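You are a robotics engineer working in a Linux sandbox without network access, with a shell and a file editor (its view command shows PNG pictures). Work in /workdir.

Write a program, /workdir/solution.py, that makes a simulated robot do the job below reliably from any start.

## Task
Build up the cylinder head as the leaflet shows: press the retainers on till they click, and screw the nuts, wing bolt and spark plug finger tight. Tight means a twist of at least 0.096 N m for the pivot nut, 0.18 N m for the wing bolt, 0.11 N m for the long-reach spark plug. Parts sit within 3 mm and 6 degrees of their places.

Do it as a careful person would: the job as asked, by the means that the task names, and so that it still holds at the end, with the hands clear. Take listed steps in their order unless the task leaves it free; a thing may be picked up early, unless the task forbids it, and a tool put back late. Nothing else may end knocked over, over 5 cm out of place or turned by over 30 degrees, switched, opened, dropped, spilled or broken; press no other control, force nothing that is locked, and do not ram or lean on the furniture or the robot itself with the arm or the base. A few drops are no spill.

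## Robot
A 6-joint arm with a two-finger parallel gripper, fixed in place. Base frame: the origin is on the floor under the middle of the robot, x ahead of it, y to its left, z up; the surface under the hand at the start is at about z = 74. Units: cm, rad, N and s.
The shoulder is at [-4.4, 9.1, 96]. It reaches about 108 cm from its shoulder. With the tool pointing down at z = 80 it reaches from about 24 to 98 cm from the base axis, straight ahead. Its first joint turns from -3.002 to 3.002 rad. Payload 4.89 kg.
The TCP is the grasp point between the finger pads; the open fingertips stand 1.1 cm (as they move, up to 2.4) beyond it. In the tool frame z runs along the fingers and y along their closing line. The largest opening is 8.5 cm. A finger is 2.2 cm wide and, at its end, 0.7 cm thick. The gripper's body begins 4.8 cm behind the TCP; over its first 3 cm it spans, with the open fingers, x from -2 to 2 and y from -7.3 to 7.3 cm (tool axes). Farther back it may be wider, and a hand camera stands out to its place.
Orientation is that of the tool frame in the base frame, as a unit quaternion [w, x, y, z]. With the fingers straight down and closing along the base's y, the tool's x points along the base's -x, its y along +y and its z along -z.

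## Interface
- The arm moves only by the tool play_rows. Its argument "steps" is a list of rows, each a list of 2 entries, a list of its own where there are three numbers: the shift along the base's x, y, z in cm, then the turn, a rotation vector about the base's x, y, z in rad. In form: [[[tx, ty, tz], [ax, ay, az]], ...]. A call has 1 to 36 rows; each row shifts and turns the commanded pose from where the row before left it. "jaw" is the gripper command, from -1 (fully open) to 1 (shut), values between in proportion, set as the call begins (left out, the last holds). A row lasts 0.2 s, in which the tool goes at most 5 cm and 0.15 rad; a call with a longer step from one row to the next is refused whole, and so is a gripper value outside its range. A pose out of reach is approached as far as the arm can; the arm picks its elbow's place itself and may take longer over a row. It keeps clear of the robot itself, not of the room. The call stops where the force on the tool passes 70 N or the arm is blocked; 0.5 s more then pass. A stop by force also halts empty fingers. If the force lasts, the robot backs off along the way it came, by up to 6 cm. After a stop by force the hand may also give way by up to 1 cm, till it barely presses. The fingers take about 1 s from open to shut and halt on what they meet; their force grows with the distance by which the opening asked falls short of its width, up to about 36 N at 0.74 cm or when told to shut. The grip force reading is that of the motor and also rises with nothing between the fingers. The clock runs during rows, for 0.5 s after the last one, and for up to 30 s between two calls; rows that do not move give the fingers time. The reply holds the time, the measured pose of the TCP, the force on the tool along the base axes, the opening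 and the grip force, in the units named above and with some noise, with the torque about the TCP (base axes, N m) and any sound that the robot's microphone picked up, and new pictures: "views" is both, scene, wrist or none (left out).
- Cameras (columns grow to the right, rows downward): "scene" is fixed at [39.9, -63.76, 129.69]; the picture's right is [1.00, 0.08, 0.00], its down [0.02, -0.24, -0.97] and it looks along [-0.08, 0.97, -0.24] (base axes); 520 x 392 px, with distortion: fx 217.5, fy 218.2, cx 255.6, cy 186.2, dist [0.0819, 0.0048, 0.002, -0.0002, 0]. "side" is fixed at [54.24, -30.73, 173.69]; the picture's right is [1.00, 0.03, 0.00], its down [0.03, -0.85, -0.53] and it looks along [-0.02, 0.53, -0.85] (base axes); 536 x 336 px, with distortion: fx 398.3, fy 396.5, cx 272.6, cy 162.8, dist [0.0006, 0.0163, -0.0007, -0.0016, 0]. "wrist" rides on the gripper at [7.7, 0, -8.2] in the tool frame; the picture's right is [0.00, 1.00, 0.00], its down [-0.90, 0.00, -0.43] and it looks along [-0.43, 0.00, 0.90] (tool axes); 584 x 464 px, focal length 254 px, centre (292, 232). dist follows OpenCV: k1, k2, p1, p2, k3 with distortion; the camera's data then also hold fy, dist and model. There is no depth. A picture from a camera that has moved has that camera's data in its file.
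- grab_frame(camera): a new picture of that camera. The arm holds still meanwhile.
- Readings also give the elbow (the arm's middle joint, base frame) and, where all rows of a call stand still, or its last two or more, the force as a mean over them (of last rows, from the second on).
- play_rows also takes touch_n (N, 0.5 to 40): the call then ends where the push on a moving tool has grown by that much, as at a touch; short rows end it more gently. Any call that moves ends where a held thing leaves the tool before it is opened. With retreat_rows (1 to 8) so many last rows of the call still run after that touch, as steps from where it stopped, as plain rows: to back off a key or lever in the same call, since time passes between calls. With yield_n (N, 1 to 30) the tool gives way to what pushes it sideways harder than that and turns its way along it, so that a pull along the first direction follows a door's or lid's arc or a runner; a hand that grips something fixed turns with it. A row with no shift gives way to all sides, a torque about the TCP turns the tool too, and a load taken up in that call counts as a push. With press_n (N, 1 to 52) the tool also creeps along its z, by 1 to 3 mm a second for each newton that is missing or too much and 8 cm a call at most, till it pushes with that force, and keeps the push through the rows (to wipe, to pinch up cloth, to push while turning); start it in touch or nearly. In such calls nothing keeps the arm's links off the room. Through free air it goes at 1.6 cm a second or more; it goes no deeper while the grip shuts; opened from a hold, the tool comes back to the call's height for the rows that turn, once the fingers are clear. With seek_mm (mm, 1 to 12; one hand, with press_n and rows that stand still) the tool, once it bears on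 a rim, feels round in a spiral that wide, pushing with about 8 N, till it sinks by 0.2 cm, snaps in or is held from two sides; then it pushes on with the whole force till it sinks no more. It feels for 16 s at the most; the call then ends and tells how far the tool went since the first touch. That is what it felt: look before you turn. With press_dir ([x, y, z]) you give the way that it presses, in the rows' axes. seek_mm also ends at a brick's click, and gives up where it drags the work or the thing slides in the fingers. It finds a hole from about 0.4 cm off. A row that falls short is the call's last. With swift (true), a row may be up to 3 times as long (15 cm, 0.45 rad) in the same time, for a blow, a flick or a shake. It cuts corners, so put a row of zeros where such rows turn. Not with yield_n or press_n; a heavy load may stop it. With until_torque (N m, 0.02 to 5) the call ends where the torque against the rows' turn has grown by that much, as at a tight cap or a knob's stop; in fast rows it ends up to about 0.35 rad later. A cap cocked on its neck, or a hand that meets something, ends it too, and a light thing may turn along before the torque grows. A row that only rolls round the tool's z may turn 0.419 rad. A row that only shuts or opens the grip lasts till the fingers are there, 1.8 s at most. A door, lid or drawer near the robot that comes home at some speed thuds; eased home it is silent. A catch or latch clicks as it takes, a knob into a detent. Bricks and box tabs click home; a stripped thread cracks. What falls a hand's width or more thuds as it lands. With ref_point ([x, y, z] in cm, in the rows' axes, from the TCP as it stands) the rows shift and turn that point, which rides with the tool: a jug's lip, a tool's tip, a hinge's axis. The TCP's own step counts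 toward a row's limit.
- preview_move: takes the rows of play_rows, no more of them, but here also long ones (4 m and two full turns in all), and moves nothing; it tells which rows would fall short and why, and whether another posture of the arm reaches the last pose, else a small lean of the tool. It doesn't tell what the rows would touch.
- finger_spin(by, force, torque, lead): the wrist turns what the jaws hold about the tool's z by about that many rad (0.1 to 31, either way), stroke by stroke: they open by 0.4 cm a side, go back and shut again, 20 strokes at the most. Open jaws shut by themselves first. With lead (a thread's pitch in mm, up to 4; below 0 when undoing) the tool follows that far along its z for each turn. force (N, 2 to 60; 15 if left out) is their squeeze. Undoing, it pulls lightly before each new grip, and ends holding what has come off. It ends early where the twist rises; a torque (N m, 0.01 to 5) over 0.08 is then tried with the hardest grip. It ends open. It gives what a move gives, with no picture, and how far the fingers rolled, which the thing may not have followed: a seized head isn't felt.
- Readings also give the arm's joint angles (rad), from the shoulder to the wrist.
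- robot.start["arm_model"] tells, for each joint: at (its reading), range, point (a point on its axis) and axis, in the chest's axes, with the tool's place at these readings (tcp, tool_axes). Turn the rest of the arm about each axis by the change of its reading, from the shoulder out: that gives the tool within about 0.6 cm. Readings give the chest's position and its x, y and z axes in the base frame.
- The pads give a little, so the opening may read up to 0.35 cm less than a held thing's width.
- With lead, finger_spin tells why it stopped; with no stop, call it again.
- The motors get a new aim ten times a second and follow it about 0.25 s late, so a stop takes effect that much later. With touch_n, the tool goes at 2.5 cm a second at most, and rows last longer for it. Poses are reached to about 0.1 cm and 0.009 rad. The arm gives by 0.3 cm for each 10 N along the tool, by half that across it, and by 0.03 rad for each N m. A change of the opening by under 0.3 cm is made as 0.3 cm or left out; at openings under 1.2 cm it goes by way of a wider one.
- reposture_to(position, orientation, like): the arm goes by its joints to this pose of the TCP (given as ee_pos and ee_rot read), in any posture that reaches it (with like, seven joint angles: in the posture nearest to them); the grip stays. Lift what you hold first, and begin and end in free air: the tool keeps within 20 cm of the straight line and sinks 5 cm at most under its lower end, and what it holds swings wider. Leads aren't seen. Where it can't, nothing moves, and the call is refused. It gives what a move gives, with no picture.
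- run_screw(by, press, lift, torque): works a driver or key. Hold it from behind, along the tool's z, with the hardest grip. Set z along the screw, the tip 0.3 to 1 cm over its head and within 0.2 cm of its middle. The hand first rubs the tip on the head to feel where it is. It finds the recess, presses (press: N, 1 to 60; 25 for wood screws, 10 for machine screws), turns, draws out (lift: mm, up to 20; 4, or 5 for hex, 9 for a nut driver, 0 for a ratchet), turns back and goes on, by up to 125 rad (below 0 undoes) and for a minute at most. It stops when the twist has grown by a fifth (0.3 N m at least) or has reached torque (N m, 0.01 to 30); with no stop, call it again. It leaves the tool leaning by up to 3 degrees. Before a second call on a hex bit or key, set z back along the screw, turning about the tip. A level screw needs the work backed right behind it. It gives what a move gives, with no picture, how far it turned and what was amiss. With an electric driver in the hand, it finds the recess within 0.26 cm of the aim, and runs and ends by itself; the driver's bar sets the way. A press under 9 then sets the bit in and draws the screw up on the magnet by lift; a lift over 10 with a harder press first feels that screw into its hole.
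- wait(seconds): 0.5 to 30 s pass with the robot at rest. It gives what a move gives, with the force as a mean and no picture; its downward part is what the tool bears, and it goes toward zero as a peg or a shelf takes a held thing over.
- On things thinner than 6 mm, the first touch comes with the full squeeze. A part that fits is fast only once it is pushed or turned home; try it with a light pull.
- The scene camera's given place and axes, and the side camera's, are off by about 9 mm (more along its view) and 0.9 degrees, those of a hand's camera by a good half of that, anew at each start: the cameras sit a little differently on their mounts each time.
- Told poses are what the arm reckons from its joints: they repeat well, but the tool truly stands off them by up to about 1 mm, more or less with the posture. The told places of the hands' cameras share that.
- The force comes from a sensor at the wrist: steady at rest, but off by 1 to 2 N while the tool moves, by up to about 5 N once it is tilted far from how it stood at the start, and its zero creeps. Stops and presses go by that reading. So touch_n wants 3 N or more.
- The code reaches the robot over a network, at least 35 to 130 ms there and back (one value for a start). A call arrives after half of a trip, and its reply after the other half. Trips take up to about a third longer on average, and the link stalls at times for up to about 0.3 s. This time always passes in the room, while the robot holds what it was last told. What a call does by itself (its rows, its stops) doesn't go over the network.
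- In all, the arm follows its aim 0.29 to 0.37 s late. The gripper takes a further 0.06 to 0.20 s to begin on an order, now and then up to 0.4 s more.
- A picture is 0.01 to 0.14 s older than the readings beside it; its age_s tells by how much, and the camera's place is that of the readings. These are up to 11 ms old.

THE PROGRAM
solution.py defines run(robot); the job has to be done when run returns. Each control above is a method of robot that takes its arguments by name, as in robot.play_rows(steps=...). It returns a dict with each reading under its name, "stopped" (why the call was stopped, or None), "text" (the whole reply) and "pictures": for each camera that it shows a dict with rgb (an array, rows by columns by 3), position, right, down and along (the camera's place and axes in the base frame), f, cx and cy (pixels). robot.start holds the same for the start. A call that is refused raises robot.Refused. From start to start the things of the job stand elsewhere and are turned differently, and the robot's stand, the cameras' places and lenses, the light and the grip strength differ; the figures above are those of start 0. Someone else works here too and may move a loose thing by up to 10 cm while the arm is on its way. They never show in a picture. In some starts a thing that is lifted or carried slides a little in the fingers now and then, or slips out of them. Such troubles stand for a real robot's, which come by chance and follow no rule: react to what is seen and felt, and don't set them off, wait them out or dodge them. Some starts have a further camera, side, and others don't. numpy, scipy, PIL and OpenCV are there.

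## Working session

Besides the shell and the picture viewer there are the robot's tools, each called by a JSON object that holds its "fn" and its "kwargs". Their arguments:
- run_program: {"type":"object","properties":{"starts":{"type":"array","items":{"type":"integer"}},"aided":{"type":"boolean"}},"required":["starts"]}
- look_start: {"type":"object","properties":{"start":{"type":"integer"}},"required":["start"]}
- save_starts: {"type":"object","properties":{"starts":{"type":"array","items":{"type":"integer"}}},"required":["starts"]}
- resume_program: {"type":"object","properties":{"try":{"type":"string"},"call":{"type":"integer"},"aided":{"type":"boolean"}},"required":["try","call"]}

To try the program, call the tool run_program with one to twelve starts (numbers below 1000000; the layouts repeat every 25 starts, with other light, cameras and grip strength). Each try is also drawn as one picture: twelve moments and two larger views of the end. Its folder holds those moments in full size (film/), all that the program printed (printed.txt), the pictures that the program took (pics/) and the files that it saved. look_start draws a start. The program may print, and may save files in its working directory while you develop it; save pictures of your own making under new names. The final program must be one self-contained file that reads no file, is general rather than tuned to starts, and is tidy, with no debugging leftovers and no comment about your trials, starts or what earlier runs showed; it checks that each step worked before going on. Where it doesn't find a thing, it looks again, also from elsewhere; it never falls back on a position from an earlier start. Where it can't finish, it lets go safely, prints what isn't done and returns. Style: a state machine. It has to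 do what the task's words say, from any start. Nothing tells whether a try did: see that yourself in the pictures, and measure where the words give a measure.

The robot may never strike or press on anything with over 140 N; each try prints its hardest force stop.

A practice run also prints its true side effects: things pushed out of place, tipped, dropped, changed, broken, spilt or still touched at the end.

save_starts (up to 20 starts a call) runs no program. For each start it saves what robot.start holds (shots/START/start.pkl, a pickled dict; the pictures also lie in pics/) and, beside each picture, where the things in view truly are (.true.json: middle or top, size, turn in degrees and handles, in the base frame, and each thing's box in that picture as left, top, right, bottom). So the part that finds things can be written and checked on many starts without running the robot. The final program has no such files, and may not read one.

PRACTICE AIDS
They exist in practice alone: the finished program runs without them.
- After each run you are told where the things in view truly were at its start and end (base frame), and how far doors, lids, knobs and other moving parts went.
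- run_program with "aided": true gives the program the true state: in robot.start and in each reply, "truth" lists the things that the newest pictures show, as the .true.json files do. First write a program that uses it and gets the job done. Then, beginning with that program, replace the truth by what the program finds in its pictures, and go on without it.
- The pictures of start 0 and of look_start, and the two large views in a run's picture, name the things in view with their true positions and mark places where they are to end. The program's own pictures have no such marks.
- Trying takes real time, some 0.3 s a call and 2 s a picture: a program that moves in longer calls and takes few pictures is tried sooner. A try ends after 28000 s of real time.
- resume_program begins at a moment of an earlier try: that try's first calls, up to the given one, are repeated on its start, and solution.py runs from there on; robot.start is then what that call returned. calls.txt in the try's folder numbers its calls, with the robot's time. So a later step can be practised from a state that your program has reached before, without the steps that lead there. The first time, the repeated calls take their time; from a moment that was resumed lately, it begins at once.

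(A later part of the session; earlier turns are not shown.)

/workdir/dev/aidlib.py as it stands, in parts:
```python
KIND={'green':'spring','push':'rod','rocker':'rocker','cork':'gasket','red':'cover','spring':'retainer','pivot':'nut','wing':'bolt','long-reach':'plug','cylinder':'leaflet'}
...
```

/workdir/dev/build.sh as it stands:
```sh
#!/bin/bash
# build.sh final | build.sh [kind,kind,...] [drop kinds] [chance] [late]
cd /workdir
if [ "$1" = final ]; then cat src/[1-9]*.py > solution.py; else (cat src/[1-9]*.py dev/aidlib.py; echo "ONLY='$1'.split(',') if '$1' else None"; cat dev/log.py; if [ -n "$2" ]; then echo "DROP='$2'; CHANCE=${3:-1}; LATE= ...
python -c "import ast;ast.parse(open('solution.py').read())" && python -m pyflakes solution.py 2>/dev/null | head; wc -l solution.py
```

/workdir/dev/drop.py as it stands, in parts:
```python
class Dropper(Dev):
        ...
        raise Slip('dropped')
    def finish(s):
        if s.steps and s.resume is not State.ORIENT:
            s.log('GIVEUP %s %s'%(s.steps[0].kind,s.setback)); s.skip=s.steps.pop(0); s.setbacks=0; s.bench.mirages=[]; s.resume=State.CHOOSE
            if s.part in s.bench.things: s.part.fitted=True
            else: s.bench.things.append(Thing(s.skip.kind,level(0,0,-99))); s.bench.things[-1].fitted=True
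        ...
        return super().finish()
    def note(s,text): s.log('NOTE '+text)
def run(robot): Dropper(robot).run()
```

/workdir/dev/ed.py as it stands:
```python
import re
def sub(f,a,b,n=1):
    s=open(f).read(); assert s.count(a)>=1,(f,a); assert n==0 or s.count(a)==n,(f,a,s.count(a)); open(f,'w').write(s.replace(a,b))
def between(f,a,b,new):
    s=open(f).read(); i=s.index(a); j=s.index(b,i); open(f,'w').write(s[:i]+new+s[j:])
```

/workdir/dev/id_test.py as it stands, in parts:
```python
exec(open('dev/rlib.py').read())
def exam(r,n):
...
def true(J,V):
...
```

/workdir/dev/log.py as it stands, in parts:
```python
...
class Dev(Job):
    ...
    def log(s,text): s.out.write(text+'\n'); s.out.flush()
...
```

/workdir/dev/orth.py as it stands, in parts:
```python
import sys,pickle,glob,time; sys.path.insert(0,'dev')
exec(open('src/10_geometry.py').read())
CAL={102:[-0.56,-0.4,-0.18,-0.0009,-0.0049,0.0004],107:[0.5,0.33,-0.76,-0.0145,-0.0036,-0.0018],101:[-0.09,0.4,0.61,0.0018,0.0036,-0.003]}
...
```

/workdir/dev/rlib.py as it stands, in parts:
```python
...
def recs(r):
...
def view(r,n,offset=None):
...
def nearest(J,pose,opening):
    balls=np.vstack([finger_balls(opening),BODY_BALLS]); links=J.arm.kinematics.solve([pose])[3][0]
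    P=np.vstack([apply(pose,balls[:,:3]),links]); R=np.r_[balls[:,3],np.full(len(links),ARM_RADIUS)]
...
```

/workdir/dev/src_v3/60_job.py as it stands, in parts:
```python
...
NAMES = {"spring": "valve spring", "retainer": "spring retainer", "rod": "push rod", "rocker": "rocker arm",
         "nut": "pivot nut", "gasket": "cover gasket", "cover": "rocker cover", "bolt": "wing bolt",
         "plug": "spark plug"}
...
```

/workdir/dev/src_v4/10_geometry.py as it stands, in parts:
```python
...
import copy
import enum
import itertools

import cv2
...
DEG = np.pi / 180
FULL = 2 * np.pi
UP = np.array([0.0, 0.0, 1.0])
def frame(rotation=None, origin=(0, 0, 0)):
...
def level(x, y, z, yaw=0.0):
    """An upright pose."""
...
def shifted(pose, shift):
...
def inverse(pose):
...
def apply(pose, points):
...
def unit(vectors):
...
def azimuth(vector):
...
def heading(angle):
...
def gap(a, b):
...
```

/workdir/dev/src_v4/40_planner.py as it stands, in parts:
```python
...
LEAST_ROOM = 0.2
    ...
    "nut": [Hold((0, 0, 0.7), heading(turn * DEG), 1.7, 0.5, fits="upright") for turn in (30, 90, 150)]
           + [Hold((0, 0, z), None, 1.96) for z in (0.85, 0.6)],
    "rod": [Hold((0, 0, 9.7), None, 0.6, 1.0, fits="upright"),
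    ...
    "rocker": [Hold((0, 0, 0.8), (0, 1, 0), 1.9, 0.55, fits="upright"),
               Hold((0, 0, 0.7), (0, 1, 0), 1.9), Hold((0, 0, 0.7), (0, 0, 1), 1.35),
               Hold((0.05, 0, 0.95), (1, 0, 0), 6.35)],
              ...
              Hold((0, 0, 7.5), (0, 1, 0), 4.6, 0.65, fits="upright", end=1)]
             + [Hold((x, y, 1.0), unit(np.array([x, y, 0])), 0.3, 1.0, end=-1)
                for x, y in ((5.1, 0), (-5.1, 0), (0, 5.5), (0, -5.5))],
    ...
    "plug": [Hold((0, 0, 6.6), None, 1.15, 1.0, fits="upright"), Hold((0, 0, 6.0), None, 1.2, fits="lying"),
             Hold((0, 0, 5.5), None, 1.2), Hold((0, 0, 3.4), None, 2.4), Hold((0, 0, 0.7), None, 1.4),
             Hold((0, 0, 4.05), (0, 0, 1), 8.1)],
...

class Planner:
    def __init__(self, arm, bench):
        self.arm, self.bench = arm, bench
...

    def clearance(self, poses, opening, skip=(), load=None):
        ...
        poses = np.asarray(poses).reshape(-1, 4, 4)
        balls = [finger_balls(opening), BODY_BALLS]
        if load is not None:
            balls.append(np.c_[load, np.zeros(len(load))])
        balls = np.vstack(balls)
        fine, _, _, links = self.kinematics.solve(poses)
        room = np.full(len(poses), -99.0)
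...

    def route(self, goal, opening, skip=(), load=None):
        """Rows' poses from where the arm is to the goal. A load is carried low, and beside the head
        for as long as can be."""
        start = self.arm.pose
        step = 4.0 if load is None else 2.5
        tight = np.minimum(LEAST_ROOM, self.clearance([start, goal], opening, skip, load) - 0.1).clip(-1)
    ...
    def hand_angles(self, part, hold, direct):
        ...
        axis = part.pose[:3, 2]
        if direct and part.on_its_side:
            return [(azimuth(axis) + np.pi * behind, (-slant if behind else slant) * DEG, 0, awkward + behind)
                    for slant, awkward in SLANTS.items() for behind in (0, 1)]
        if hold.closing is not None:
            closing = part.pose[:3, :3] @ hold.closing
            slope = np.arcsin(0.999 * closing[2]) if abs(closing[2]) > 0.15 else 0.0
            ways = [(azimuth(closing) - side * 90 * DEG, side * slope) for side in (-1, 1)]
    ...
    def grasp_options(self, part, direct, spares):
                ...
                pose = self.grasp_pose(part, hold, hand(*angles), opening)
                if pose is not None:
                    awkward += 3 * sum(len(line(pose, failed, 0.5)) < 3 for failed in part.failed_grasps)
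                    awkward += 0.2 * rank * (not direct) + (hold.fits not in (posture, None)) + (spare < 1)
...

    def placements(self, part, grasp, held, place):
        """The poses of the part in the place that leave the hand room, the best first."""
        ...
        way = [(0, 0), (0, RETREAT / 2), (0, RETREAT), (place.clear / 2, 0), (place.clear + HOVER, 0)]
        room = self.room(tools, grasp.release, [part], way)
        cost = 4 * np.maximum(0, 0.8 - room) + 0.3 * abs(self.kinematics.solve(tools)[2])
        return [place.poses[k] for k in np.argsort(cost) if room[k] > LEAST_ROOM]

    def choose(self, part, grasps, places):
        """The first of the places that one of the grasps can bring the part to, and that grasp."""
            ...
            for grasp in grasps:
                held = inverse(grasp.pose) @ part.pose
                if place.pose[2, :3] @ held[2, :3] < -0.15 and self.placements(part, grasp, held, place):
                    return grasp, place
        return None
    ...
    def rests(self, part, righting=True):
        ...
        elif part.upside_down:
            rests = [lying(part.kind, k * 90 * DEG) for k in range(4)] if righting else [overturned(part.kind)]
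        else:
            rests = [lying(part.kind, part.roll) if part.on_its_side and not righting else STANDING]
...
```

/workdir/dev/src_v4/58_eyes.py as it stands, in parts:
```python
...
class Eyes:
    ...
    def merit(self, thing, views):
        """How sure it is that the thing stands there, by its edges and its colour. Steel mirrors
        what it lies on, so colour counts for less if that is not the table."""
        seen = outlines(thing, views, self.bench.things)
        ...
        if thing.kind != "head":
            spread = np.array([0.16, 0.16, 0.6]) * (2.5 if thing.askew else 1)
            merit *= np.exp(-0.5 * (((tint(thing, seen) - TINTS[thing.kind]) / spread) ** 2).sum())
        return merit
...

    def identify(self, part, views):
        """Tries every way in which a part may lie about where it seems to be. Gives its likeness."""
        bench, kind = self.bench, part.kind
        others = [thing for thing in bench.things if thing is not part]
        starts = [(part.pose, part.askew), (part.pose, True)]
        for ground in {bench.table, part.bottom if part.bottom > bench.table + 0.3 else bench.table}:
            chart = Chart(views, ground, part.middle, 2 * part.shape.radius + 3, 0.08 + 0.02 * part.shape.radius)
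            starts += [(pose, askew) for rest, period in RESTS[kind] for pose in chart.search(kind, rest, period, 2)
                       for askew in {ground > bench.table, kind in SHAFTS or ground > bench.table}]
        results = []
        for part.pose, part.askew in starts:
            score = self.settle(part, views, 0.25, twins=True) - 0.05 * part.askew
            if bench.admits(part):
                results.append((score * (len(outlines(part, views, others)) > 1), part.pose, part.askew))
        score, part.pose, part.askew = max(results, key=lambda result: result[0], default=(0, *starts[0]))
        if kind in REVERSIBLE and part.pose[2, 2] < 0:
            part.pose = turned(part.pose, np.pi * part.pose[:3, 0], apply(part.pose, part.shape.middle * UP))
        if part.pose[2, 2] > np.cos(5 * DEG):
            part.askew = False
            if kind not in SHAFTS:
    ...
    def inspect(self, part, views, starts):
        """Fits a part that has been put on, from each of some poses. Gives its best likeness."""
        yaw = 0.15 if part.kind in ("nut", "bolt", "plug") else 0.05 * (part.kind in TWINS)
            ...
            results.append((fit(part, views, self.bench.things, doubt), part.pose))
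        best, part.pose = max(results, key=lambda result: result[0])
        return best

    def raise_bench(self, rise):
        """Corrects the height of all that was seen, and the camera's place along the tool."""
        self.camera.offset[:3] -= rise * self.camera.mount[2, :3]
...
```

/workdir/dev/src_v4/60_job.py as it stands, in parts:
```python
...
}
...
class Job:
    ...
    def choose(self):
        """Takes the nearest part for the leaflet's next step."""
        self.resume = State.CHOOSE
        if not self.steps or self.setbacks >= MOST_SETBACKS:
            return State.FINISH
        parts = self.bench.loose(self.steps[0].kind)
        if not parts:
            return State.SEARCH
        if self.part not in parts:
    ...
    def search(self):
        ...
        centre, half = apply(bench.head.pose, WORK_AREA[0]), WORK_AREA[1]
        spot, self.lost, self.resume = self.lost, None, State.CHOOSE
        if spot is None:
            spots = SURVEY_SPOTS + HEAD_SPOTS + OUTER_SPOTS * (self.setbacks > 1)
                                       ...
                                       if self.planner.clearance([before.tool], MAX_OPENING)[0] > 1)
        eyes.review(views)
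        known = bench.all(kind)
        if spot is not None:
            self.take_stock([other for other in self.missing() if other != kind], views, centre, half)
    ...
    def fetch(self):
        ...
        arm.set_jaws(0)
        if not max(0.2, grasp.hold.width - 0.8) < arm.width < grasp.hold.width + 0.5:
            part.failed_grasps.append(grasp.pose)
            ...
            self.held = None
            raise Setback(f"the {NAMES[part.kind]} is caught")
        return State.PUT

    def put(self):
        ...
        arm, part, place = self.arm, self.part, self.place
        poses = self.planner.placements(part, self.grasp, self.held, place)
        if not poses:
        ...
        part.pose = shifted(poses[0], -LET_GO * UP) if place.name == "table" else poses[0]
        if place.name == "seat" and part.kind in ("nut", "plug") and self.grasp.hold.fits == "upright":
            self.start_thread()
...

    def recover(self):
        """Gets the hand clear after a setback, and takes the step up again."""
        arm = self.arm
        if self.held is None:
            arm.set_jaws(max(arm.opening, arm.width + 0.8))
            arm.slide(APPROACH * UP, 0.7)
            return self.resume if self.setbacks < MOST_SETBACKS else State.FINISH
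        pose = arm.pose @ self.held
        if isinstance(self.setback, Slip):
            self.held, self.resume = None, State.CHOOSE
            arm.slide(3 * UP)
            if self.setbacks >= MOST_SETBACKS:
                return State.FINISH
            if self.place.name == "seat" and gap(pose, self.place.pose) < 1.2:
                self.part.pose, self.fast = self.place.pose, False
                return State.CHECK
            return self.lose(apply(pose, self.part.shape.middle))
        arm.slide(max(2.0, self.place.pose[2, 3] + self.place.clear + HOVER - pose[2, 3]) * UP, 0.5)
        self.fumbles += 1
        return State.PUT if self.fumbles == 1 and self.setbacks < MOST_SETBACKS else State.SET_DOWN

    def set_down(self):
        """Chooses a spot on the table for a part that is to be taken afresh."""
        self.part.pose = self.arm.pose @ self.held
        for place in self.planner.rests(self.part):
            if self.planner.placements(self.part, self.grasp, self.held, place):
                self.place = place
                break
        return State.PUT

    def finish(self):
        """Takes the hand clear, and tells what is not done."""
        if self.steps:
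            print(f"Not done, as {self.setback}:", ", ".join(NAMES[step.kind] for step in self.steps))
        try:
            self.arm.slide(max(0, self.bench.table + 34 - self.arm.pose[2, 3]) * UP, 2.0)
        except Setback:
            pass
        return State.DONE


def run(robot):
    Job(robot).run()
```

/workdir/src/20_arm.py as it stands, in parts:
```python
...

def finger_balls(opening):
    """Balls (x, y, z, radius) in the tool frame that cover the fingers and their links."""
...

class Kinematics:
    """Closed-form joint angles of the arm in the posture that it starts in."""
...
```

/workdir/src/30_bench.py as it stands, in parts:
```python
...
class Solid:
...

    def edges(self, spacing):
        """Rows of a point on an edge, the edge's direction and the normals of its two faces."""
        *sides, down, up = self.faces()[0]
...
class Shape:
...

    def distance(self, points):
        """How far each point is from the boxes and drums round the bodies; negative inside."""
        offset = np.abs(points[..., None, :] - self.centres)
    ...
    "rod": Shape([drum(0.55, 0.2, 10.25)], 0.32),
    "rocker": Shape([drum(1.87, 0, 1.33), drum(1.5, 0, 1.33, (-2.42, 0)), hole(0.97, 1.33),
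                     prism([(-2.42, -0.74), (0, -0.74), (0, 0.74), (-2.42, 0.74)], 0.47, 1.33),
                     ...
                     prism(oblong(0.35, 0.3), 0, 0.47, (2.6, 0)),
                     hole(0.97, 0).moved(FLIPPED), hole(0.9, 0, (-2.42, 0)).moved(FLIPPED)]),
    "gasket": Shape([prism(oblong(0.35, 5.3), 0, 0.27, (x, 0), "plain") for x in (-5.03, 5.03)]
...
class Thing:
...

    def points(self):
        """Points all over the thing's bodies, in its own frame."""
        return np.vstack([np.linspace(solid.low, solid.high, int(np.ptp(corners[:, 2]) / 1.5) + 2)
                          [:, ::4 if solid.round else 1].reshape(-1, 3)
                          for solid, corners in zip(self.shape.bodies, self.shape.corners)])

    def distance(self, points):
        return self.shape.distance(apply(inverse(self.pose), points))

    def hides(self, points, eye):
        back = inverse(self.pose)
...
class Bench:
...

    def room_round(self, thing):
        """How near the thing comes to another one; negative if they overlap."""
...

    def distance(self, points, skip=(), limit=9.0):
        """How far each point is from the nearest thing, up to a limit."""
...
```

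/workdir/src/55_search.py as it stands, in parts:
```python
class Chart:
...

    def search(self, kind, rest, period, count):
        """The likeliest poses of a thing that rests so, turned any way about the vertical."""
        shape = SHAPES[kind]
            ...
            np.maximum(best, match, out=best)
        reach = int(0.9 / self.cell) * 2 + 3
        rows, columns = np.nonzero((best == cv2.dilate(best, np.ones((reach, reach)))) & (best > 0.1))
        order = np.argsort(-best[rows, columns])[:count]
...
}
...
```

View /tmp/a.png

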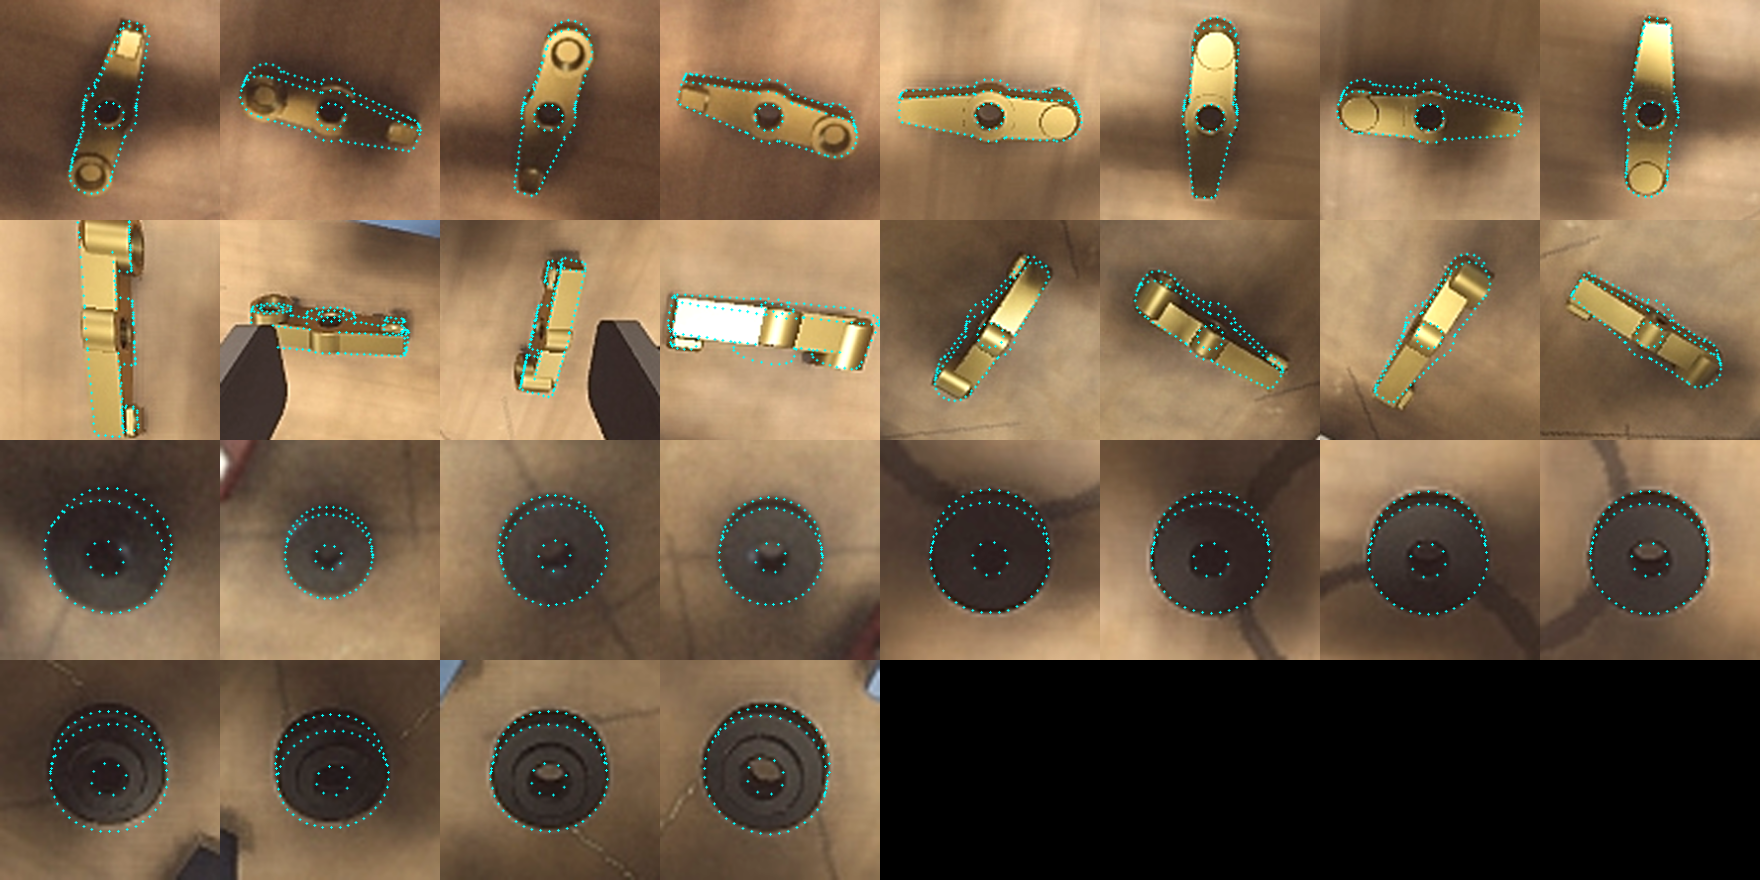

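```bash
cd /workdir && python - <<'EOF'
exec(open('dev/ed.py').read())
f='src/30_bench.py'
sub(f,'"rocker": Shape([drum(1.87, 0, 1.33), drum','"rocker": Shape([drum(1.87, 0.47, 1.33), drum')
sub(f,'hole(0.97, 0).moved(FLIPPED), hole(0.9, 0, (-2.42, 0))','hole(0.97, -0.47).moved(FLIPPED), hole(0.9, 0, (-2.42, 0))')
sub('src/40_planner.py','''Hold((0, 0, 0.7), (0, 1, 0), 1.9), Hold((0, 0, 0.7), (0, 0, 1), 1.35),''','''Hold((0, 0, 0.9), (0, 1, 0), 1.9), Hold((0, 0, 0.9), (0, 0, 1), 0.9),''')
EOF
cat > dev/id2.py <<'EOF'
exec(open('dev/id_test.py').read().split("if __name__")[0])
for a in sys.argv[1:]:
    r,n=a.split('#'); r=os.path.basename(glob.glob('runs/0%s_start%s'%tuple(r.split('_')))[0]); J,V=exam(r,int(n)); p=J.part; x=true(J,V); b=J.bench
    print(a,p.kind,x and x['tilt'])
    chart=Chart(V,b.table,p.middle,2*p.shape.radius+3,0.08+0.02*p.shape.radius)
    for k,(rest,period) in enumerate(RESTS[p.kind]):
        for p.pose in chart.search(p.kind,rest,period,1):
            p.askew=False; s=J.eyes.settle(p,V,.25,twins=True); seen=outlines(p,V,b.things)
            ag=np.hstack([o.agreement(p.pose[None])[0] for o in seen]); w=np.hstack([o.weights for o in seen])
            print('  rest',k,'%.2f'%s,'n %.0f'%w.sum(),'sum %.0f'%(w@ag),'sum-.2 %.0f'%(w@(ag-.2)),'sum-.35 %.0f'%(w@(ag-.35)),'tilt %.0f'%np.degrees(np.arccos(p.pose[2,2])),x and p.middle-x['centre'],'z %.2f'%(p.bottom-b.table))
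EOF
python dev/id2.py 35_500#683 35_501#611 35_501#563 35_509#558 35_503#239 35_501#243 35_509#238
```

```text
35_500#683 rocker 179
  rest 0 0.47 n 409 sum 191 sum-.2 109 sum-.35 48 tilt 0 [ 0.11 -0.11 -0.05] z -0.02
  rest 1 0.54 n 550 sum 298 sum-.2 188 sum-.35 106 tilt 180 [ 0.05 -0.04 -0.  ] z 0.02
  rest 2 0.16 n 480 sum 77 sum-.2 -19 sum-.35 -91 tilt 89 [-1.19 -2.51  0.14] z -0.20
  rest 3 0.20 n 475 sum 96 sum-.2 1 sum-.35 -70 tilt 90 [ 0.8  -1.82  0.23] z -0.02
35_501#611 rocker 0
  rest 0 0.71 n 393 sum 279 sum-.2 201 sum-.35 142 tilt 0 [ 0.05  0.06 -0.06] z 0.01
  rest 1 0.49 n 531 sum 262 sum-.2 156 sum-.35 76 tilt 180 [ 0.03  0.09 -0.06] z 0.02
  rest 2 0.29 n 483 sum 138 sum-.2 42 sum-.35 -31 tilt 93 [0.05 0.19 0.15] z -0.10
  rest 3 0.21 n 468 sum 97 sum-.2 4 sum-.35 -67 tilt 91 [ 2.67 -2.39  0.29] z 0.07
35_501#563 rocker 90
  rest 0 0.44 n 434 sum 189 sum-.2 102 sum-.35 37 tilt 0 [ 0.2   0.08 -0.26] z 0.01
  rest 1 0.30 n 565 sum 172 sum-.2 59 sum-.35 -26 tilt 180 [ 0.21  0.15 -0.28] z -0.01
  rest 2 0.44 n 228 sum 100 sum-.2 55 sum-.35 21 tilt 89 [-7.14 -7.5  -0.17] z -0.17
  rest 3 0.37 n 368 sum 133 sum-.2 59 sum-.35 4 tilt 95 [-6.88 -6.85  0.07] z 0.01
35_509#558 rocker 90
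  rest 0 0.76 n 72 sum 55 sum-.2 41 sum-.35 30 tilt 0 [ 8.   -0.81 -0.2 ] z 0.01Traceback (most recent call last):
  File "/workdir/dev/id2.py", line 9, in <module>
    ag=np.hstack([o.agreement(p.pose[None])[0] for o in seen]); w=np.hstack([o.weights for o in seen])
    return _nx.concatenate(arrs, 1, dtype=dtype, casting=casting)
           ~~~~~~~~~~~~~~~^^^^^^^^^^^^^^^^^^^^^^^^^^^^^^^^^^^^^^^
ValueError: need at least one array to concatenate
```

```bash
cd /workdir && python - <<'EOF'
exec(open('dev/ed.py').read())
f='src/55_search.py'
sub(f,'''    def search(self, kind, rest, period, count):
        """The likeliest poses of a thing that rests so, turned any way about the vertical."""''','''    def search(self, kind, rest, period, count, within=np.inf):
        """The likeliest poses of a thing that rests so, turned any way about the vertical, with its
        middle within some distance of the chart's."""''')
sub(f,'''        reach = int(0.9 / self.cell) * 2 + 3
''','''        best *= self.cell * np.hypot(*np.indices(best.shape) - self.count / 2) < within
        reach = int(0.9 / self.cell) * 2 + 3
''')
sub('dev/id2.py','period,1):','period,2,1.5+.15*p.shape.radius):')
sub('dev/id2.py',"            ag=np","            if not seen: continue\n            ag=np")
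EOF
python dev/id2.py 35_501#563 35_509#558 35_503#239 35_501#243 35_509#238
```

```text
35_501#563 rocker 90
  rest 0 0.44 n 434 sum 189 sum-.2 102 sum-.35 37 tilt 0 [ 0.2   0.08 -0.26] z 0.01
  rest 0 0.24 n 428 sum 102 sum-.2 17 sum-.35 -48 tilt 0 [-1.24  0.99 -0.26] z 0.01
  rest 1 0.30 n 565 sum 172 sum-.2 59 sum-.35 -26 tilt 180 [ 0.21  0.15 -0.28] z -0.01
  rest 1 0.18 n 572 sum 101 sum-.2 -13 sum-.35 -99 tilt 180 [-1.33  1.12 -0.27] z -0.00
  rest 2 0.33 n 462 sum 157 sum-.2 65 sum-.35 -4 tilt 89 [0.23 1.27 0.01] z 0.01
  rest 3 0.55 n 498 sum 272 sum-.2 172 sum-.35 98 tilt 91 [-0.07  0.11  0.03] z 0.02
35_509#558 rocker 90
  rest 0 0.45 n 422 sum 192 sum-.2 108 sum-.35 44 tilt 0 [ 0.   -0.16 -0.21] z 0.00
  rest 0 0.15 n 422 sum 63 sum-.2 -22 sum-.35 -85 tilt 0 [-0.29 -1.67 -0.21] z -0.00
  rest 1 0.34 n 568 sum 191 sum-.2 78 sum-.35 -7 tilt 180 [ 0.13 -0.14 -0.2 ] z 0.01
  rest 1 0.09 n 563 sum 51 sum-.2 -62 sum-.35 -146 tilt 180 [-0.63  1.97 -0.21] z -0.00
  rest 2 0.49 n 474 sum 233 sum-.2 138 sum-.35 67 tilt 88 [ 0.06 -0.09  0.09] z 0.02
  rest 3 0.42 n 477 sum 198 sum-.2 103 sum-.35 31 tilt 90 [ 0.69 -0.04  0.07] z 0.01
  rest 3 0.15 n 473 sum 72 sum-.2 -23 sum-.35 -94 tilt 89 [-0.98 -1.3   0.17] z 0.11
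35_503#239 retainer 0
  rest 0 0.61 n 267 sum 162 sum-.2 108 sum-.35 68 tilt 0 [-0.02  0.1   0.02] z -0.01
  rest 1 0.41 n 387 sum 158 sum-.2 81 sum-.35 23 tilt 180 [-0.04  0.11  0.05] z 0.02
  rest 2 0.17 n 248 sum 42 sum-.2 -7 sum-.35 -44 tilt 91 [-0.24 -0.7   0.76] z 0.10
35_501#243 retainer 0
  rest 0 0.76 n 265 sum 202 sum-.2 149 sum-.35 109 tilt 0 [0.   0.04 0.02] z 0.02
  rest 1 0.45 n 381 sum 171 sum-.2 95 sum-.35 38 tilt 180 [0.   0.04 0.02] z 0.02
  rest 2 0.24 n 240 sum 59 sum-.2 11 sum-.35 -25 tilt 89 [-0.64 -0.98  0.61] z -0.02
  rest 2 0.28 n 235 sum 65 sum-.2 18 sum-.35 -17 tilt 90 [1.75 0.08 0.55] z -0.07
35_509#238 retainer 180
  rest 0 0.68 n 265 sum 181 sum-.2 128 sum-.35 88 tilt 0 [-0.04 -0.14  0.03] z -0.04
  rest 1 0.65 n 383 sum 250 sum-.2 173 sum-.35 115 tilt 180 [-0.01 -0.1   0.08] z 0.02
  rest 2 0.16 n 242 sum 39 sum-.2 -9 sum-.35 -45 tilt 90 [-0.81 -1.19  0.64] z -0.04
```

```bash
cd /workdir && python - <<'EOF'
exec(open('dev/ed.py').read())
f='src/30_bench.py'
sub(f,'''    def edges(self, spacing):
''','''    def points(self):
        """Points all over the sides."""
        rings = np.linspace(self.low, self.high, int(np.linalg.norm(self.high[0] - self.low[0]) / 1.5) + 2)
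        if self.round:
            return rings[:, ::4].reshape(-1, 3)
        return np.vstack([np.linspace(a, b, int(np.linalg.norm(b - a) / 2.5) + 1, endpoint=False)
                          for ring in rings for a, b in zip(ring, np.roll(ring, -1, 0))])

    def edges(self, spacing):
''')
between(f,'''    def points(self):
        """Points all over the thing's bodies''','    def distance(self, points):\n        return self.shape.distance','''    def points(self):
        """Points all over the thing's bodies, in its own frame."""
        return np.vstack([solid.points() for solid in self.shape.bodies])

''')
between(f,'    def room_round(self','    def distance(self, points, skip=()','''    def room_round(self, thing, skip=()):
        """How near the thing comes to another one; negative if they overlap."""
        return self.distance(apply(thing.pose, thing.points()), [thing, *skip, *self.unseen]).min()

    def admits(self, thing):
        """Whether the thing can be where it seems to be. A shaft may stand in a hole, and other
        parts may sit round the head's studs or in the gasket's stand."""
        if thing.kind in SHAFTS and thing.upright:
            return True
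        hollow = self.all("stand") + self.unseen
        apart = self.distance(thing.middle + [0 * UP, 0.4 * UP], [thing, *self.all("head"), *hollow]).min()
        return (apart > 0.15 and self.room_round(thing, hollow) > -0.55 and thing.bottom > self.table - 0.4
                and all(np.linalg.norm(thing.middle - point) > 1.5 for point in self.mirages))

''')
f='src/40_planner.py'
sub(f,'Hold((0, 0, z), None, 1.96)','Hold((0, 0, z), None, 1.9)')
sub(f,'unit(np.array([x, y, 0])), 0.3, 1.0, end=-1)','unit(np.array([x, y, 0])), 0.55, 1.0, end=-1)')
sub(f,'Hold((0, 0, 3.4), None, 2.4)','Hold((0, 0, 3.4), None, 2.3)')
sub(f,'''        if direct and part.on_its_side:
            return [(azimuth(axis) + np.pi * behind, (-slant if behind else slant) * DEG, 0, awkward + behind)
                    for slant, awkward in SLANTS.items() for behind in (0, 1)]
        if hold.closing is not None:
            closing = part.pose[:3, :3] @ hold.closing
''','''        closing = np.zeros(3) if hold.closing is None else part.pose[:3, :3] @ hold.closing
        if direct and part.on_its_side:
            return [(azimuth(axis) + np.pi * behind, (-slant if behind else slant) * DEG, 0, awkward + behind)
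                    for slant, awkward in SLANTS.items() for behind in (0, 1) if abs(closing[2]) < 0.12]
        if hold.closing is not None:
''')
sub(f,'''                if pose is not None:
                    awkward += 3''','''                if pose is not None and (hold.end < 0 or straddles(part, pose, opening)):
                    awkward += 3''')
sub(f,'''class Planner:
''','''def straddles(part, pose, opening):
    """Whether the open hand at the pose is clear of the part that it is to take."""
    balls = hand_balls(opening)
    return (part.distance(apply(pose, balls[:, :3])) - balls[:, 3]).min() > -0.12


class Planner:
''')
sub(f,'''        balls = [finger_balls(opening), BODY_BALLS]
        if load is not None:
            balls.append(np.c_[load, np.zeros(len(load))])
        balls = np.vstack(balls)
''','''        balls = hand_balls(opening)
        if load is not None:
            balls = np.vstack([balls, np.c_[load, np.zeros(len(load))]])
''')
sub(f,'''    def route(self, goal, opening, skip=(), load=None):
        """Rows' poses from where the arm is to the goal. A load is carried low, and beside the head
        for as long as can be."""
        start = self.arm.pose
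''','''    def way_out(self, rise):
        """The pose so far above the arm's, or the nearest one to it that is well within reach."""
        above = shifted(self.arm.pose, rise * UP)
        changes = sorted(itertools.product(range(-15, 30), (0, -0.15, 0.15)), key=lambda k: abs(k[0]) + abs(k[1]))
        poses = [shifted(above @ level(0, 0, 0, turn), -pull * heading(azimuth(above[:3, 3])))
                 for pull, turn in changes]
        return poses[self.kinematics.solve(poses)[0].argmax()]

    def route(self, goal, opening, skip=(), load=None):
        """Rows' poses from where the arm is to the goal. A load is carried low, and beside the head
        for as long as can be."""
        start = self.way_out(0)
''')
sub(f,'''    def placements(self, part, grasp, held, place):''','''    def placements(self, part, grasp, held, place, least=LEAST_ROOM):''')
sub(f,'''        room = self.room(tools, grasp.release, [part], way)
''','''        room = self.room(tools, grasp.release, [part], way, least)
''')
sub(f,'if room[k] > LEAST_ROOM]','if room[k] > least]')
sub(f,'''            rests = [lying(part.kind, k * 90 * DEG) for k in range(4)] if righting else [overturned(part.kind)]
''','''            rolls = (90, 270) if part.kind == "rocker" else (0, 90, 180, 270)
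            rests = [lying(part.kind, roll * DEG) for roll in rolls] if righting else [overturned(part.kind)]
''')
f='src/20_arm.py'
between(f,'def finger_balls','class Kinematics','''@functools.lru_cache(32)
def hand_balls(opening):
    """Balls (x, y, z, radius) in the tool frame that cover the fingers, the gripper and its camera."""
    tip, half = fingertip(opening), opening / 2
    finger = []
    for back, thickness in ((0, 0.7), (0.7, 1.1), (1.5, 1.1), (2.3, 1.2), (3.1, 1.3), (3.9, 1.7)):
        finger += [(x, half + y, tip - back, 0.0)
                   for x in np.linspace(-PAD_HALF_WIDTH, PAD_HALF_WIDTH, 5) for y in (0, thickness)]
    share = opening / MAX_OPENING
    outer = np.linspace((half + 2.5, tip - 5.1), (5.5 + 0.9 * share, -6.8 - 1.5 * share), 6)
    inner = np.linspace((0.9, half + 0.9, tip - 4.6), (1.35, 1.3, -8.2), 5)
    finger += [(x, y, z, 0.85) for y, z in outer for x in (-0.7, 0.7)]
    finger += [(side * x, y, z, 0.8) for x, y, z in inner for side in (-1, 1)]
    body = ([(0, y, -7.0, 2.3) for y in (-3.6, -1.8, 0, 1.8, 3.6)]
            + [(0, 0, z, 4.45) for z in np.arange(-9.5, -20, -2.0)]
            + [(-3.3, y, z, 2.05) for y in (-1.8, 0, 1.8) for z in (-9.8, -11.5)]
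            + [(0, y, z, 2.2) for y in (-3.8, 3.8) for z in (-13, -15.2)]
            + [(0, 0, z, 5.2) for z in (-21, -24, -27)]
            + [(8.5, 0, -9.7, 3.2), (5.5, 0, -11, 2.4)])
    return np.vstack([finger, np.multiply(finger, [1, -1, 1, 1]), body])


''')
sub('src/10_geometry.py','import enum\n','import enum\nimport functools\n')
sub('dev/rlib.py','np.vstack([finger_balls(opening),BODY_BALLS])','hand_balls(opening)')
f='dev/drop.py'
between(f,"    def finish(s):","    def note(s,text)","""    def finish(s):
        if s.steps: s.log('GIVEUP %s %s'%(s.steps[0].kind,s.setback))
        return super().finish()
""")
EOF
cat > dev/chk_test.py <<'EOF'
exec(open('dev/rlib.py').read())
import re
out=collections.defaultdict(list)
for d in sys.argv[1:]:
    r=os.path.basename(d); R=recs(r); i=0
    while i<len(R):
        if R[i]['state']!='check': i+=1; continue
        j=i
        while j<len(R) and R[j]['state']=='check' and R[j]['n']-R[max(i,j-1)]['n']<5: j+=1
        V=[view(r,x['n']) for x in R[i:j]]; i=j; p=V[-1].part; b=Bench(V[-1].table); b.things=V[-1].things
        for v in V: v.camera=V[-1].camera
        E=Eyes(None,b); E.camera=V[-1].camera
        st=[s for s in STEPS if s.kind==p.kind][0]; goal=shifted(p.pose,(b.table+st.ends-p.pose[2,3])*UP)
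        turns=(0,*TWINS.get(p.kind,())) if p.kind in(*WRENCHES,'rocker') else (0,)
        l=E.inspect(p,V,[goal@level(0,0,rise,t*DEG) for t in turns for rise in(0,.6)])
        seen=outlines(p,V,b.things); t=tint(p,seen)-TINTS[p.kind]; off=p.middle-apply(goal,p.shape.middle)
        c=[x for x in V[-1].truth if KIND.get(x['name'].split()[0])==p.kind and np.linalg.norm(x['centre']-p.middle)<.8]
        out[p.kind,bool(c)].append((l,off[2],*t))
for k in sorted(out):
    a=np.array(out[k]); print(k,len(a),'min',a.min(0),'max',a.max(0))
EOF
(python dev/chk_test.py runs/033_start30* runs/033_start31[125] > /tmp/p1.txt 2>&1 & python dev/chk_test.py runs/035_* > /tmp/p2.txt 2>&1; wait); cat /tmp/p1.txt; echo; cat /tmp/p2.txt
```

```text
('bolt', True) 5 min [ 0.54 -0.19 -0.02  0.02 -0.33] max [ 0.57 -0.11  0.02  0.04 -0.14]
('cover', True) 5 min [ 0.75 -0.18 -0.04  0.02 -0.12] max [ 0.83 -0.13  0.08  0.05  0.09]
('gasket', True) 5 min [ 0.75 -0.07 -0.04  0.03 -0.15] max [ 0.79  0.02 -0.03  0.06  0.02]
('nut', False) 1 min [ 0.11 -0.22  0.06 -0.25 -0.2 ] max [ 0.11 -0.22  0.06 -0.25 -0.2 ]
('nut', True) 11 min [ 0.49 -0.08 -0.06  0.01 -0.07] max [ 0.63  0.   -0.04  0.05  0.13]
('plug', True) 5 min [ 0.39 -0.02 -0.08  0.02 -0.2 ] max [ 0.54  0.03 -0.01  0.07  0.12]
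('retainer', True) 12 min [ 0.63 -0.07 -0.08  0.05 -0.12] max [ 0.69  0.16 -0.03  0.12 -0.04]
('rocker', True) 12 min [ 0.64 -0.07 -0.06 -0.01 -0.15] max [ 0.71  0.07 -0.03  0.06  0.05]
('rod', True) 12 min [ 0.26 -0.1  -0.06  0.03 -0.48] max [ 0.42  0.46  0.02  0.09 -0.11]
('spring', True) 12 min [ 0.75 -0.08 -0.1  -0.01 -0.08] max [0.8  0.02 0.06 0.16 0.03]

('bolt', True) 2 min [ 0.59 -0.43 -0.03  0.04 -0.22] max [ 0.6  -0.38 -0.03  0.05 -0.11]
('cover', False) 1 min [ 0.18  0.6  -0.76 -0.02  0.38] max [ 0.18  0.6  -0.76 -0.02  0.38]
('cover', True) 3 min [ 0.79 -0.41 -0.06  0.02 -0.13] max [ 0.86 -0.11  0.05  0.06  0.06]
('gasket', False) 1 min [ 0.68 -0.3  -0.36  0.28  0.33] max [ 0.68 -0.3  -0.36  0.28  0.33]
('gasket', True) 3 min [ 0.77 -0.05 -0.04  0.02 -0.14] max [ 0.78 -0.01 -0.03  0.06 -0.01]
('nut', False) 1 min [ 0.2  -0.21  0.01 -0.19  0.11] max [ 0.2  -0.21  0.01 -0.19  0.11]
('nut', True) 10 min [ 0.65 -0.03 -0.1   0.06  0.32] max [ 0.73  0.08 -0.05  0.09  0.48]
('plug', False) 1 min [ 0.54  0.07 -0.03  0.05 -0.14] max [ 0.54  0.07 -0.03  0.05 -0.14]
('plug', True) 5 min [ 0.46 -0.03 -0.06  0.03 -0.17] max [ 0.58  0.55 -0.02  0.07  0.08]
('retainer', False) 5 min [ 0.52 -0.62 -0.47 -0.12  0.75] max [ 0.65 -0.13 -0.41 -0.09  0.79]
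('retainer', True) 9 min [ 0.66  0.   -0.12  0.07  0.17] max [ 0.75  0.15 -0.1   0.12  0.29]
('rocker', True) 11 min [ 0.66 -0.05 -0.09  0.02  0.21] max [ 0.73  0.12 -0.08  0.06  0.36]
('rod', False) 1 min [ 0.02 -0.01 -0.09  0.08  0.43] max [ 0.02 -0.01 -0.09  0.08  0.43]
('rod', True) 9 min [ 0.29 -0.05 -0.07  0.06 -0.35] max [ 0.52  0.6  -0.02  0.09  0.04]
('spring', True) 11 min [ 0.79 -0.05 -0.09  0.05  0.18] max [ 0.84  0.03 -0.04  0.13  0.37]
```

```bash
cd /workdir && python - <<'EOF'
exec(open('dev/ed.py').read())
f='src/58_eyes.py'
sub(f,'''        """How sure it is that the thing stands there, by its edges and its colour. Steel mirrors
        what it lies on, so colour counts for less if that is not the table."""''','''        """How sure it is that the thing stands there, by its edges and its colour. Steel may glare
        and mirrors what it lies on, so colour counts for less if that is not the table."""''')
sub(f,'''            spread = np.array([0.16, 0.16, 0.6]) * (2.5 if thing.askew else 1)
''','''            spread = np.array([0.16, 0.16, 1.2 if TINTS[thing.kind] is STEEL else 0.6]) * (2.5 if thing.askew else 1)
''')
between(f,'    def identify(self','        if kind in REVERSIBLE','''    def identify(self, part, views):
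        """Tries every way in which a part may lie about where it seems to be, and takes the one that
        explains most of the edges. Gives its likeness."""
        bench, kind, radius = self.bench, part.kind, part.shape.radius
        starts = [(part.pose, part.askew), (part.pose, True)]
        for ground in {bench.table, part.bottom if part.bottom > bench.table + 0.3 else bench.table}:
            chart = Chart(views, ground, part.middle, 2 * radius + 3, 0.08 + 0.02 * radius)
            starts += [(pose, askew) for rest, period in RESTS[kind]
                       for pose in chart.search(kind, rest, period, 2, 1.5 + 0.15 * radius)
                       for askew in {ground > bench.table, kind in SHAFTS or ground > bench.table}]
        results = [(0, 0, *starts[0])]
        for part.pose, part.askew in starts:
            score = self.settle(part, views, 0.25, twins=True) - 0.05 * part.askew
            seen = outlines(part, views, bench.things)
            if len(seen) > 1 and bench.admits(part):
                evidence = (score - 0.22) * sum(outline.weights.sum() for outline in seen)
                results.append((evidence, score, part.pose, part.askew))
        _, score, part.pose, part.askew = max(results, key=lambda result: result[0])
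''')
sub(f,'''        """Fits a part that has been put on, from each of some poses. Gives its best likeness."""''','''        """Fits a part that has been put on, from each of some poses. Gives its best likeness, or 0 if
        what is there has another colour."""''')
sub(f,'''        best, part.pose = max(results, key=lambda result: result[0])
        return best

    def raise_bench''','''        best, part.pose = max(results, key=lambda result: result[0])
        hue = tint(part, outlines(part, views, self.bench.things)) - TINTS[part.kind]
        return best * (np.hypot(*hue[:2]) < 0.3)

    def raise_bench''')
f='src/60_job.py'
sub(f,'''        spot, self.lost, self.resume = self.lost, None, State.CHOOSE
''','''        spot, self.resume = self.lost, State.CHOOSE
''')
sub(f,'''        eyes.review(views)
        known = bench.all(kind)
''','''        eyes.review(views)
        known, self.lost = bench.all(kind), None
''')
sub(f,'''        parts = self.bench.loose(self.steps[0].kind)
        if not parts:
''','''        parts = self.bench.loose(self.steps[0].kind)
        if not parts or self.lost is not None:
''')
sub(f,'''        self.resume = State.CHOOSE
        yaws = azimuth(point)''','''        self.resume = State.CHOOSE
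        if part.upright and part.kind in SHAFTS and not part.askew:
            return State.LOOK
        yaws = azimuth(point)''')
sub(f,'''        if not max(0.2, grasp.hold.width - 0.8) < arm.width < grasp.hold.width + 0.5:''','''        if not max(0.2, grasp.hold.width - 0.4) < arm.width < grasp.hold.width + 0.3:''')
sub(f,'''            raise Setback(f"the {NAMES[part.kind]} is caught")
        return State.PUT
''','''            raise Setback(f"the {NAMES[part.kind]} is caught")
        return State.PUT if self.planner.placements(part, grasp, self.held, self.place, 0.0) else State.SET_DOWN
''')
between(f,'        poses = self.planner.placements(part, self.grasp, self.held, place)','        if place.name == "seat" and part.kind in ("nut"','''        pose = self.planner.placements(part, self.grasp, self.held, place, -np.inf)[0]
        self.carry(shifted(pose, (place.clear + HOVER) * UP) @ inverse(self.held))
        arm.sounds = []
        self.insert(pose)
        part.pose = shifted(pose, -LET_GO * UP) if place.name == "table" else pose
''')
between(f,'    def recover(self):','def run(robot):','''    def recover(self):
        """Gets the hand clear after a setback, and takes the step up again."""
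        arm = self.arm
        if self.held is None:
            arm.set_jaws(max(arm.opening, arm.width + 0.8))
            arm.go(self.planner.way_out(APPROACH), 0.7)
            return self.resume if self.setbacks < MOST_SETBACKS else State.FINISH
        pose = arm.pose @ self.held
        if isinstance(self.setback, Slip):
            self.held = None
            if self.place.name == "seat" and gap(pose, self.place.pose) < 1.2:
                self.part.pose, self.fast, self.resume = self.place.pose, False, State.CHECK
            else:
                self.resume = self.lose(apply(pose, self.part.shape.middle))
            return State.RECOVER
        rise = self.place.pose[2, 3] + self.place.clear + HOVER - pose[2, 3]
        arm.go(self.planner.way_out(max(2.0, rise)), 0.5)
        self.fumbles += 1
        return State.PUT if self.fumbles == 1 and self.setbacks < MOST_SETBACKS else State.SET_DOWN

    def set_down(self):
        """Chooses a place for a held part that is to be taken afresh, if need be the one it came from."""
        part, planner = self.part, self.planner
        part.pose = self.arm.pose @ self.held
        former = Place("table", shifted(self.grasp.pose @ self.held, LET_GO * UP), FULL, 2.0, 0.6, 1.0)
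        places = itertools.chain(self.rack_holes(part.kind), planner.rests(part), planner.rests(part, False))
        self.place = next((place for place in places if planner.fits(part, self.grasp, self.held, place)), former)
        return State.PUT

    def finish(self):
        """Lowers and lets go of a part that is still held, takes the hand clear, and tells what is not done."""
        arm = self.arm
        if self.steps:
            print(f"Not done, as {self.setback}:", ", ".join(NAMES[step.kind] for step in self.steps))
        if self.held is not None:
            with contextlib.suppress(Setback):
                arm.feel(shifted(arm.pose, (self.bench.table - arm.pose[2, 3]) * UP), 0.3)
            with contextlib.suppress(Setback):
                arm.set_jaws(self.grasp.release)
        with contextlib.suppress(Setback):
            arm.go(self.planner.way_out(max(0, self.bench.table + 34 - arm.pose[2, 3])), 2.0)
        return State.DONE


''')
f='src/40_planner.py'
sub(f,'''    def choose(self, part, grasps, places):''','''    def fits(self, part, grasp, held, place):
        """Whether the hand can put the part into the place from above."""
        return place.pose[2, :3] @ held[2, :3] < -0.15 and bool(self.placements(part, grasp, held, place))

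    def choose(self, part, grasps, places):''')
sub(f,'''                held = inverse(grasp.pose) @ part.pose
                if place.pose[2, :3] @ held[2, :3] < -0.15 and self.placements(part, grasp, held, place):
''','''                if self.fits(part, grasp, inverse(grasp.pose) @ part.pose, place):
''')
EOF
python dev/id_test.py 35_500#683 35_501#611 35_501#563 35_509#558 35_503#239 35_501#243 35_509#238 35_500#444 35_503#491 35_504#332 35_508#834
(python dev/plan_test.py 0 13 > /tmp/p3.txt 2>&1 & python dev/plan_test.py 13 25 > /tmp/p4.txt 2>&1; wait); cat /tmp/p3.txt /tmp/p4.txt
```

```text
35_500#683 rocker 0.54 False tilt 180 (179, array([ 0.05, -0.04, -0.  ])) 2s
35_501#611 rocker 0.71 False tilt 0 (0, array([ 0.05,  0.06, -0.07])) 2s
35_501#563 rocker 0.55 False tilt 91 (90, array([-0.07,  0.11,  0.03])) 1s
35_509#558 rocker 0.49 False tilt 88 (90, array([ 0.06, -0.09,  0.09])) 2s
35_503#239 retainer 0.61 False tilt 0 (0, array([-0.02,  0.1 ,  0.02])) 0s
35_501#243 retainer 0.76 False tilt 0 (0, array([0.  , 0.04, 0.02])) 1s
35_509#238 retainer 0.65 False tilt 180 (180, array([-0.01, -0.1 ,  0.08])) 0s
35_500#444 rod 0.68 False tilt 90 (90, array([ 0.07, -0.04, -0.01])) 1s
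35_503#491 rod 0.63 False tilt 90 (90, array([-0.01, -0.22, -0.03])) 0s
35_504#332 rod 0.40 True tilt 90 (0, array([ 2.19,  0.46, -4.86])) 0s
35_508#834 gasket 0.85 True tilt 6 (6, array([0.13, 0.03, 0.02])) 1s
0 15.9s ['rocker:table(h0 t24 c1.6)>seat(h0 t0 c0.0)', 'rocker:table(h0 t12 c0.8)>seat(h0 t0 c0.0)', 'bolt:table(h1 t0 c0.2)>seat(h1 t45 c0.0)']
1 18.0s ['retainer:table(h0 t12 c0.8)>seat(h0 t0 c0.0)', 'rocker:table(h0 t24 c1.6)>seat(h0 t0 c0.0)', 'bolt:table(h2 t22 c5.0)>seat(h1 t45 c0.0)']
2 14.1s ['bolt:table(h1 t0 c0.2)>seat(h1 t45 c0.0)']
3 14.3s ['plug:table(h4 t22 c3.8)>seat(h1 t45 c0.0)']
4 13.3s ['plug:table(h0 t0 c3.9)>seat(h1 t45 c0.0)']
5 12.7s ['bolt:table(h2 t22 c5.0)>seat(h1 t45 c0.0)']
6 13.3s ['rocker:table(h0 t12 c0.8)>seat(h0 t0 c0.0)']
7 12.1s []
8 12.7s ['bolt:rack(h2 t38 c0.5)>seat(h0 t0 c0.0)']
9 14.7s ['rocker:table(h0 t0 c0.0)>seat(h0 t0 c0.0)', 'bolt:table(h4 t0 c0.8)>seat(h1 t45 c0.0)', 'plug:table(h1 t0 c0.2)>seat(h1 t45 c0.0)']
10 13.8s ['plug:table(h5 t0 c1.0)>seat(h1 t45 c0.0)']
11 15.0s []
12 13.6s ['rocker:table(h3 t0 c0.8)>seat(h0 t0 c0.0)', 'nut:table(h3 t0 c0.9)>seat(h0 t0 c0.0)']
13 16.8s ['plug:table(h1 t0 c0.2)>seat(h1 t45 c0.0)']
14 15.1s ['rocker:table(h3 t0 c2.5)>seat(h0 t0 c0.0)', 'bolt:table(h1 t0 c0.2)>rack(h2 t38 c0.5)>seat(h0 t0 c0.0)']
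15 12.9s ['rocker:table(h0 t24 c1.6)>seat(h0 t0 c0.0)']
16 12.9s []
17 14.2s ['rocker:table(h3 t0 c0.9)>seat(h0 t0 c0.0)', 'plug:table(h1 t0 c0.2)>seat(h1 t45 c0.0)']
18 12.4s ['retainer:table(h0 t12 c0.8)>seat(h0 t0 c0.0)']
19 12.3s ['spring:table(h0 t12 c0.8)>seat(h0 t0 c0.0)']
20 12.3s []
21 15.2s ['retainer:table(h0 t12 c0.8)>seat(h0 t0 c0.0)', 'nut:table(h0 t12 c0.8)>seat(h1 t0 c0.0)', 'bolt:table(h1 t0 c0.2)>seat(h1 t45 c0.0)']
22 13.5s ['bolt:table(h4 t0 c0.8)>rack(h2 t45 c0.4)>seat(h0 t0 c0.0)']
23 13.8s ['plug:table(h4 t0 c0.8)>seat(h1 t45 c0.0)']
24 12.8s ['bolt:table(h2 t12 c2.0)>seat(h1 t45 c0.0)']
```

```bash
cd /workdir && dev/build.sh
```

```text
2348 solution.py
```

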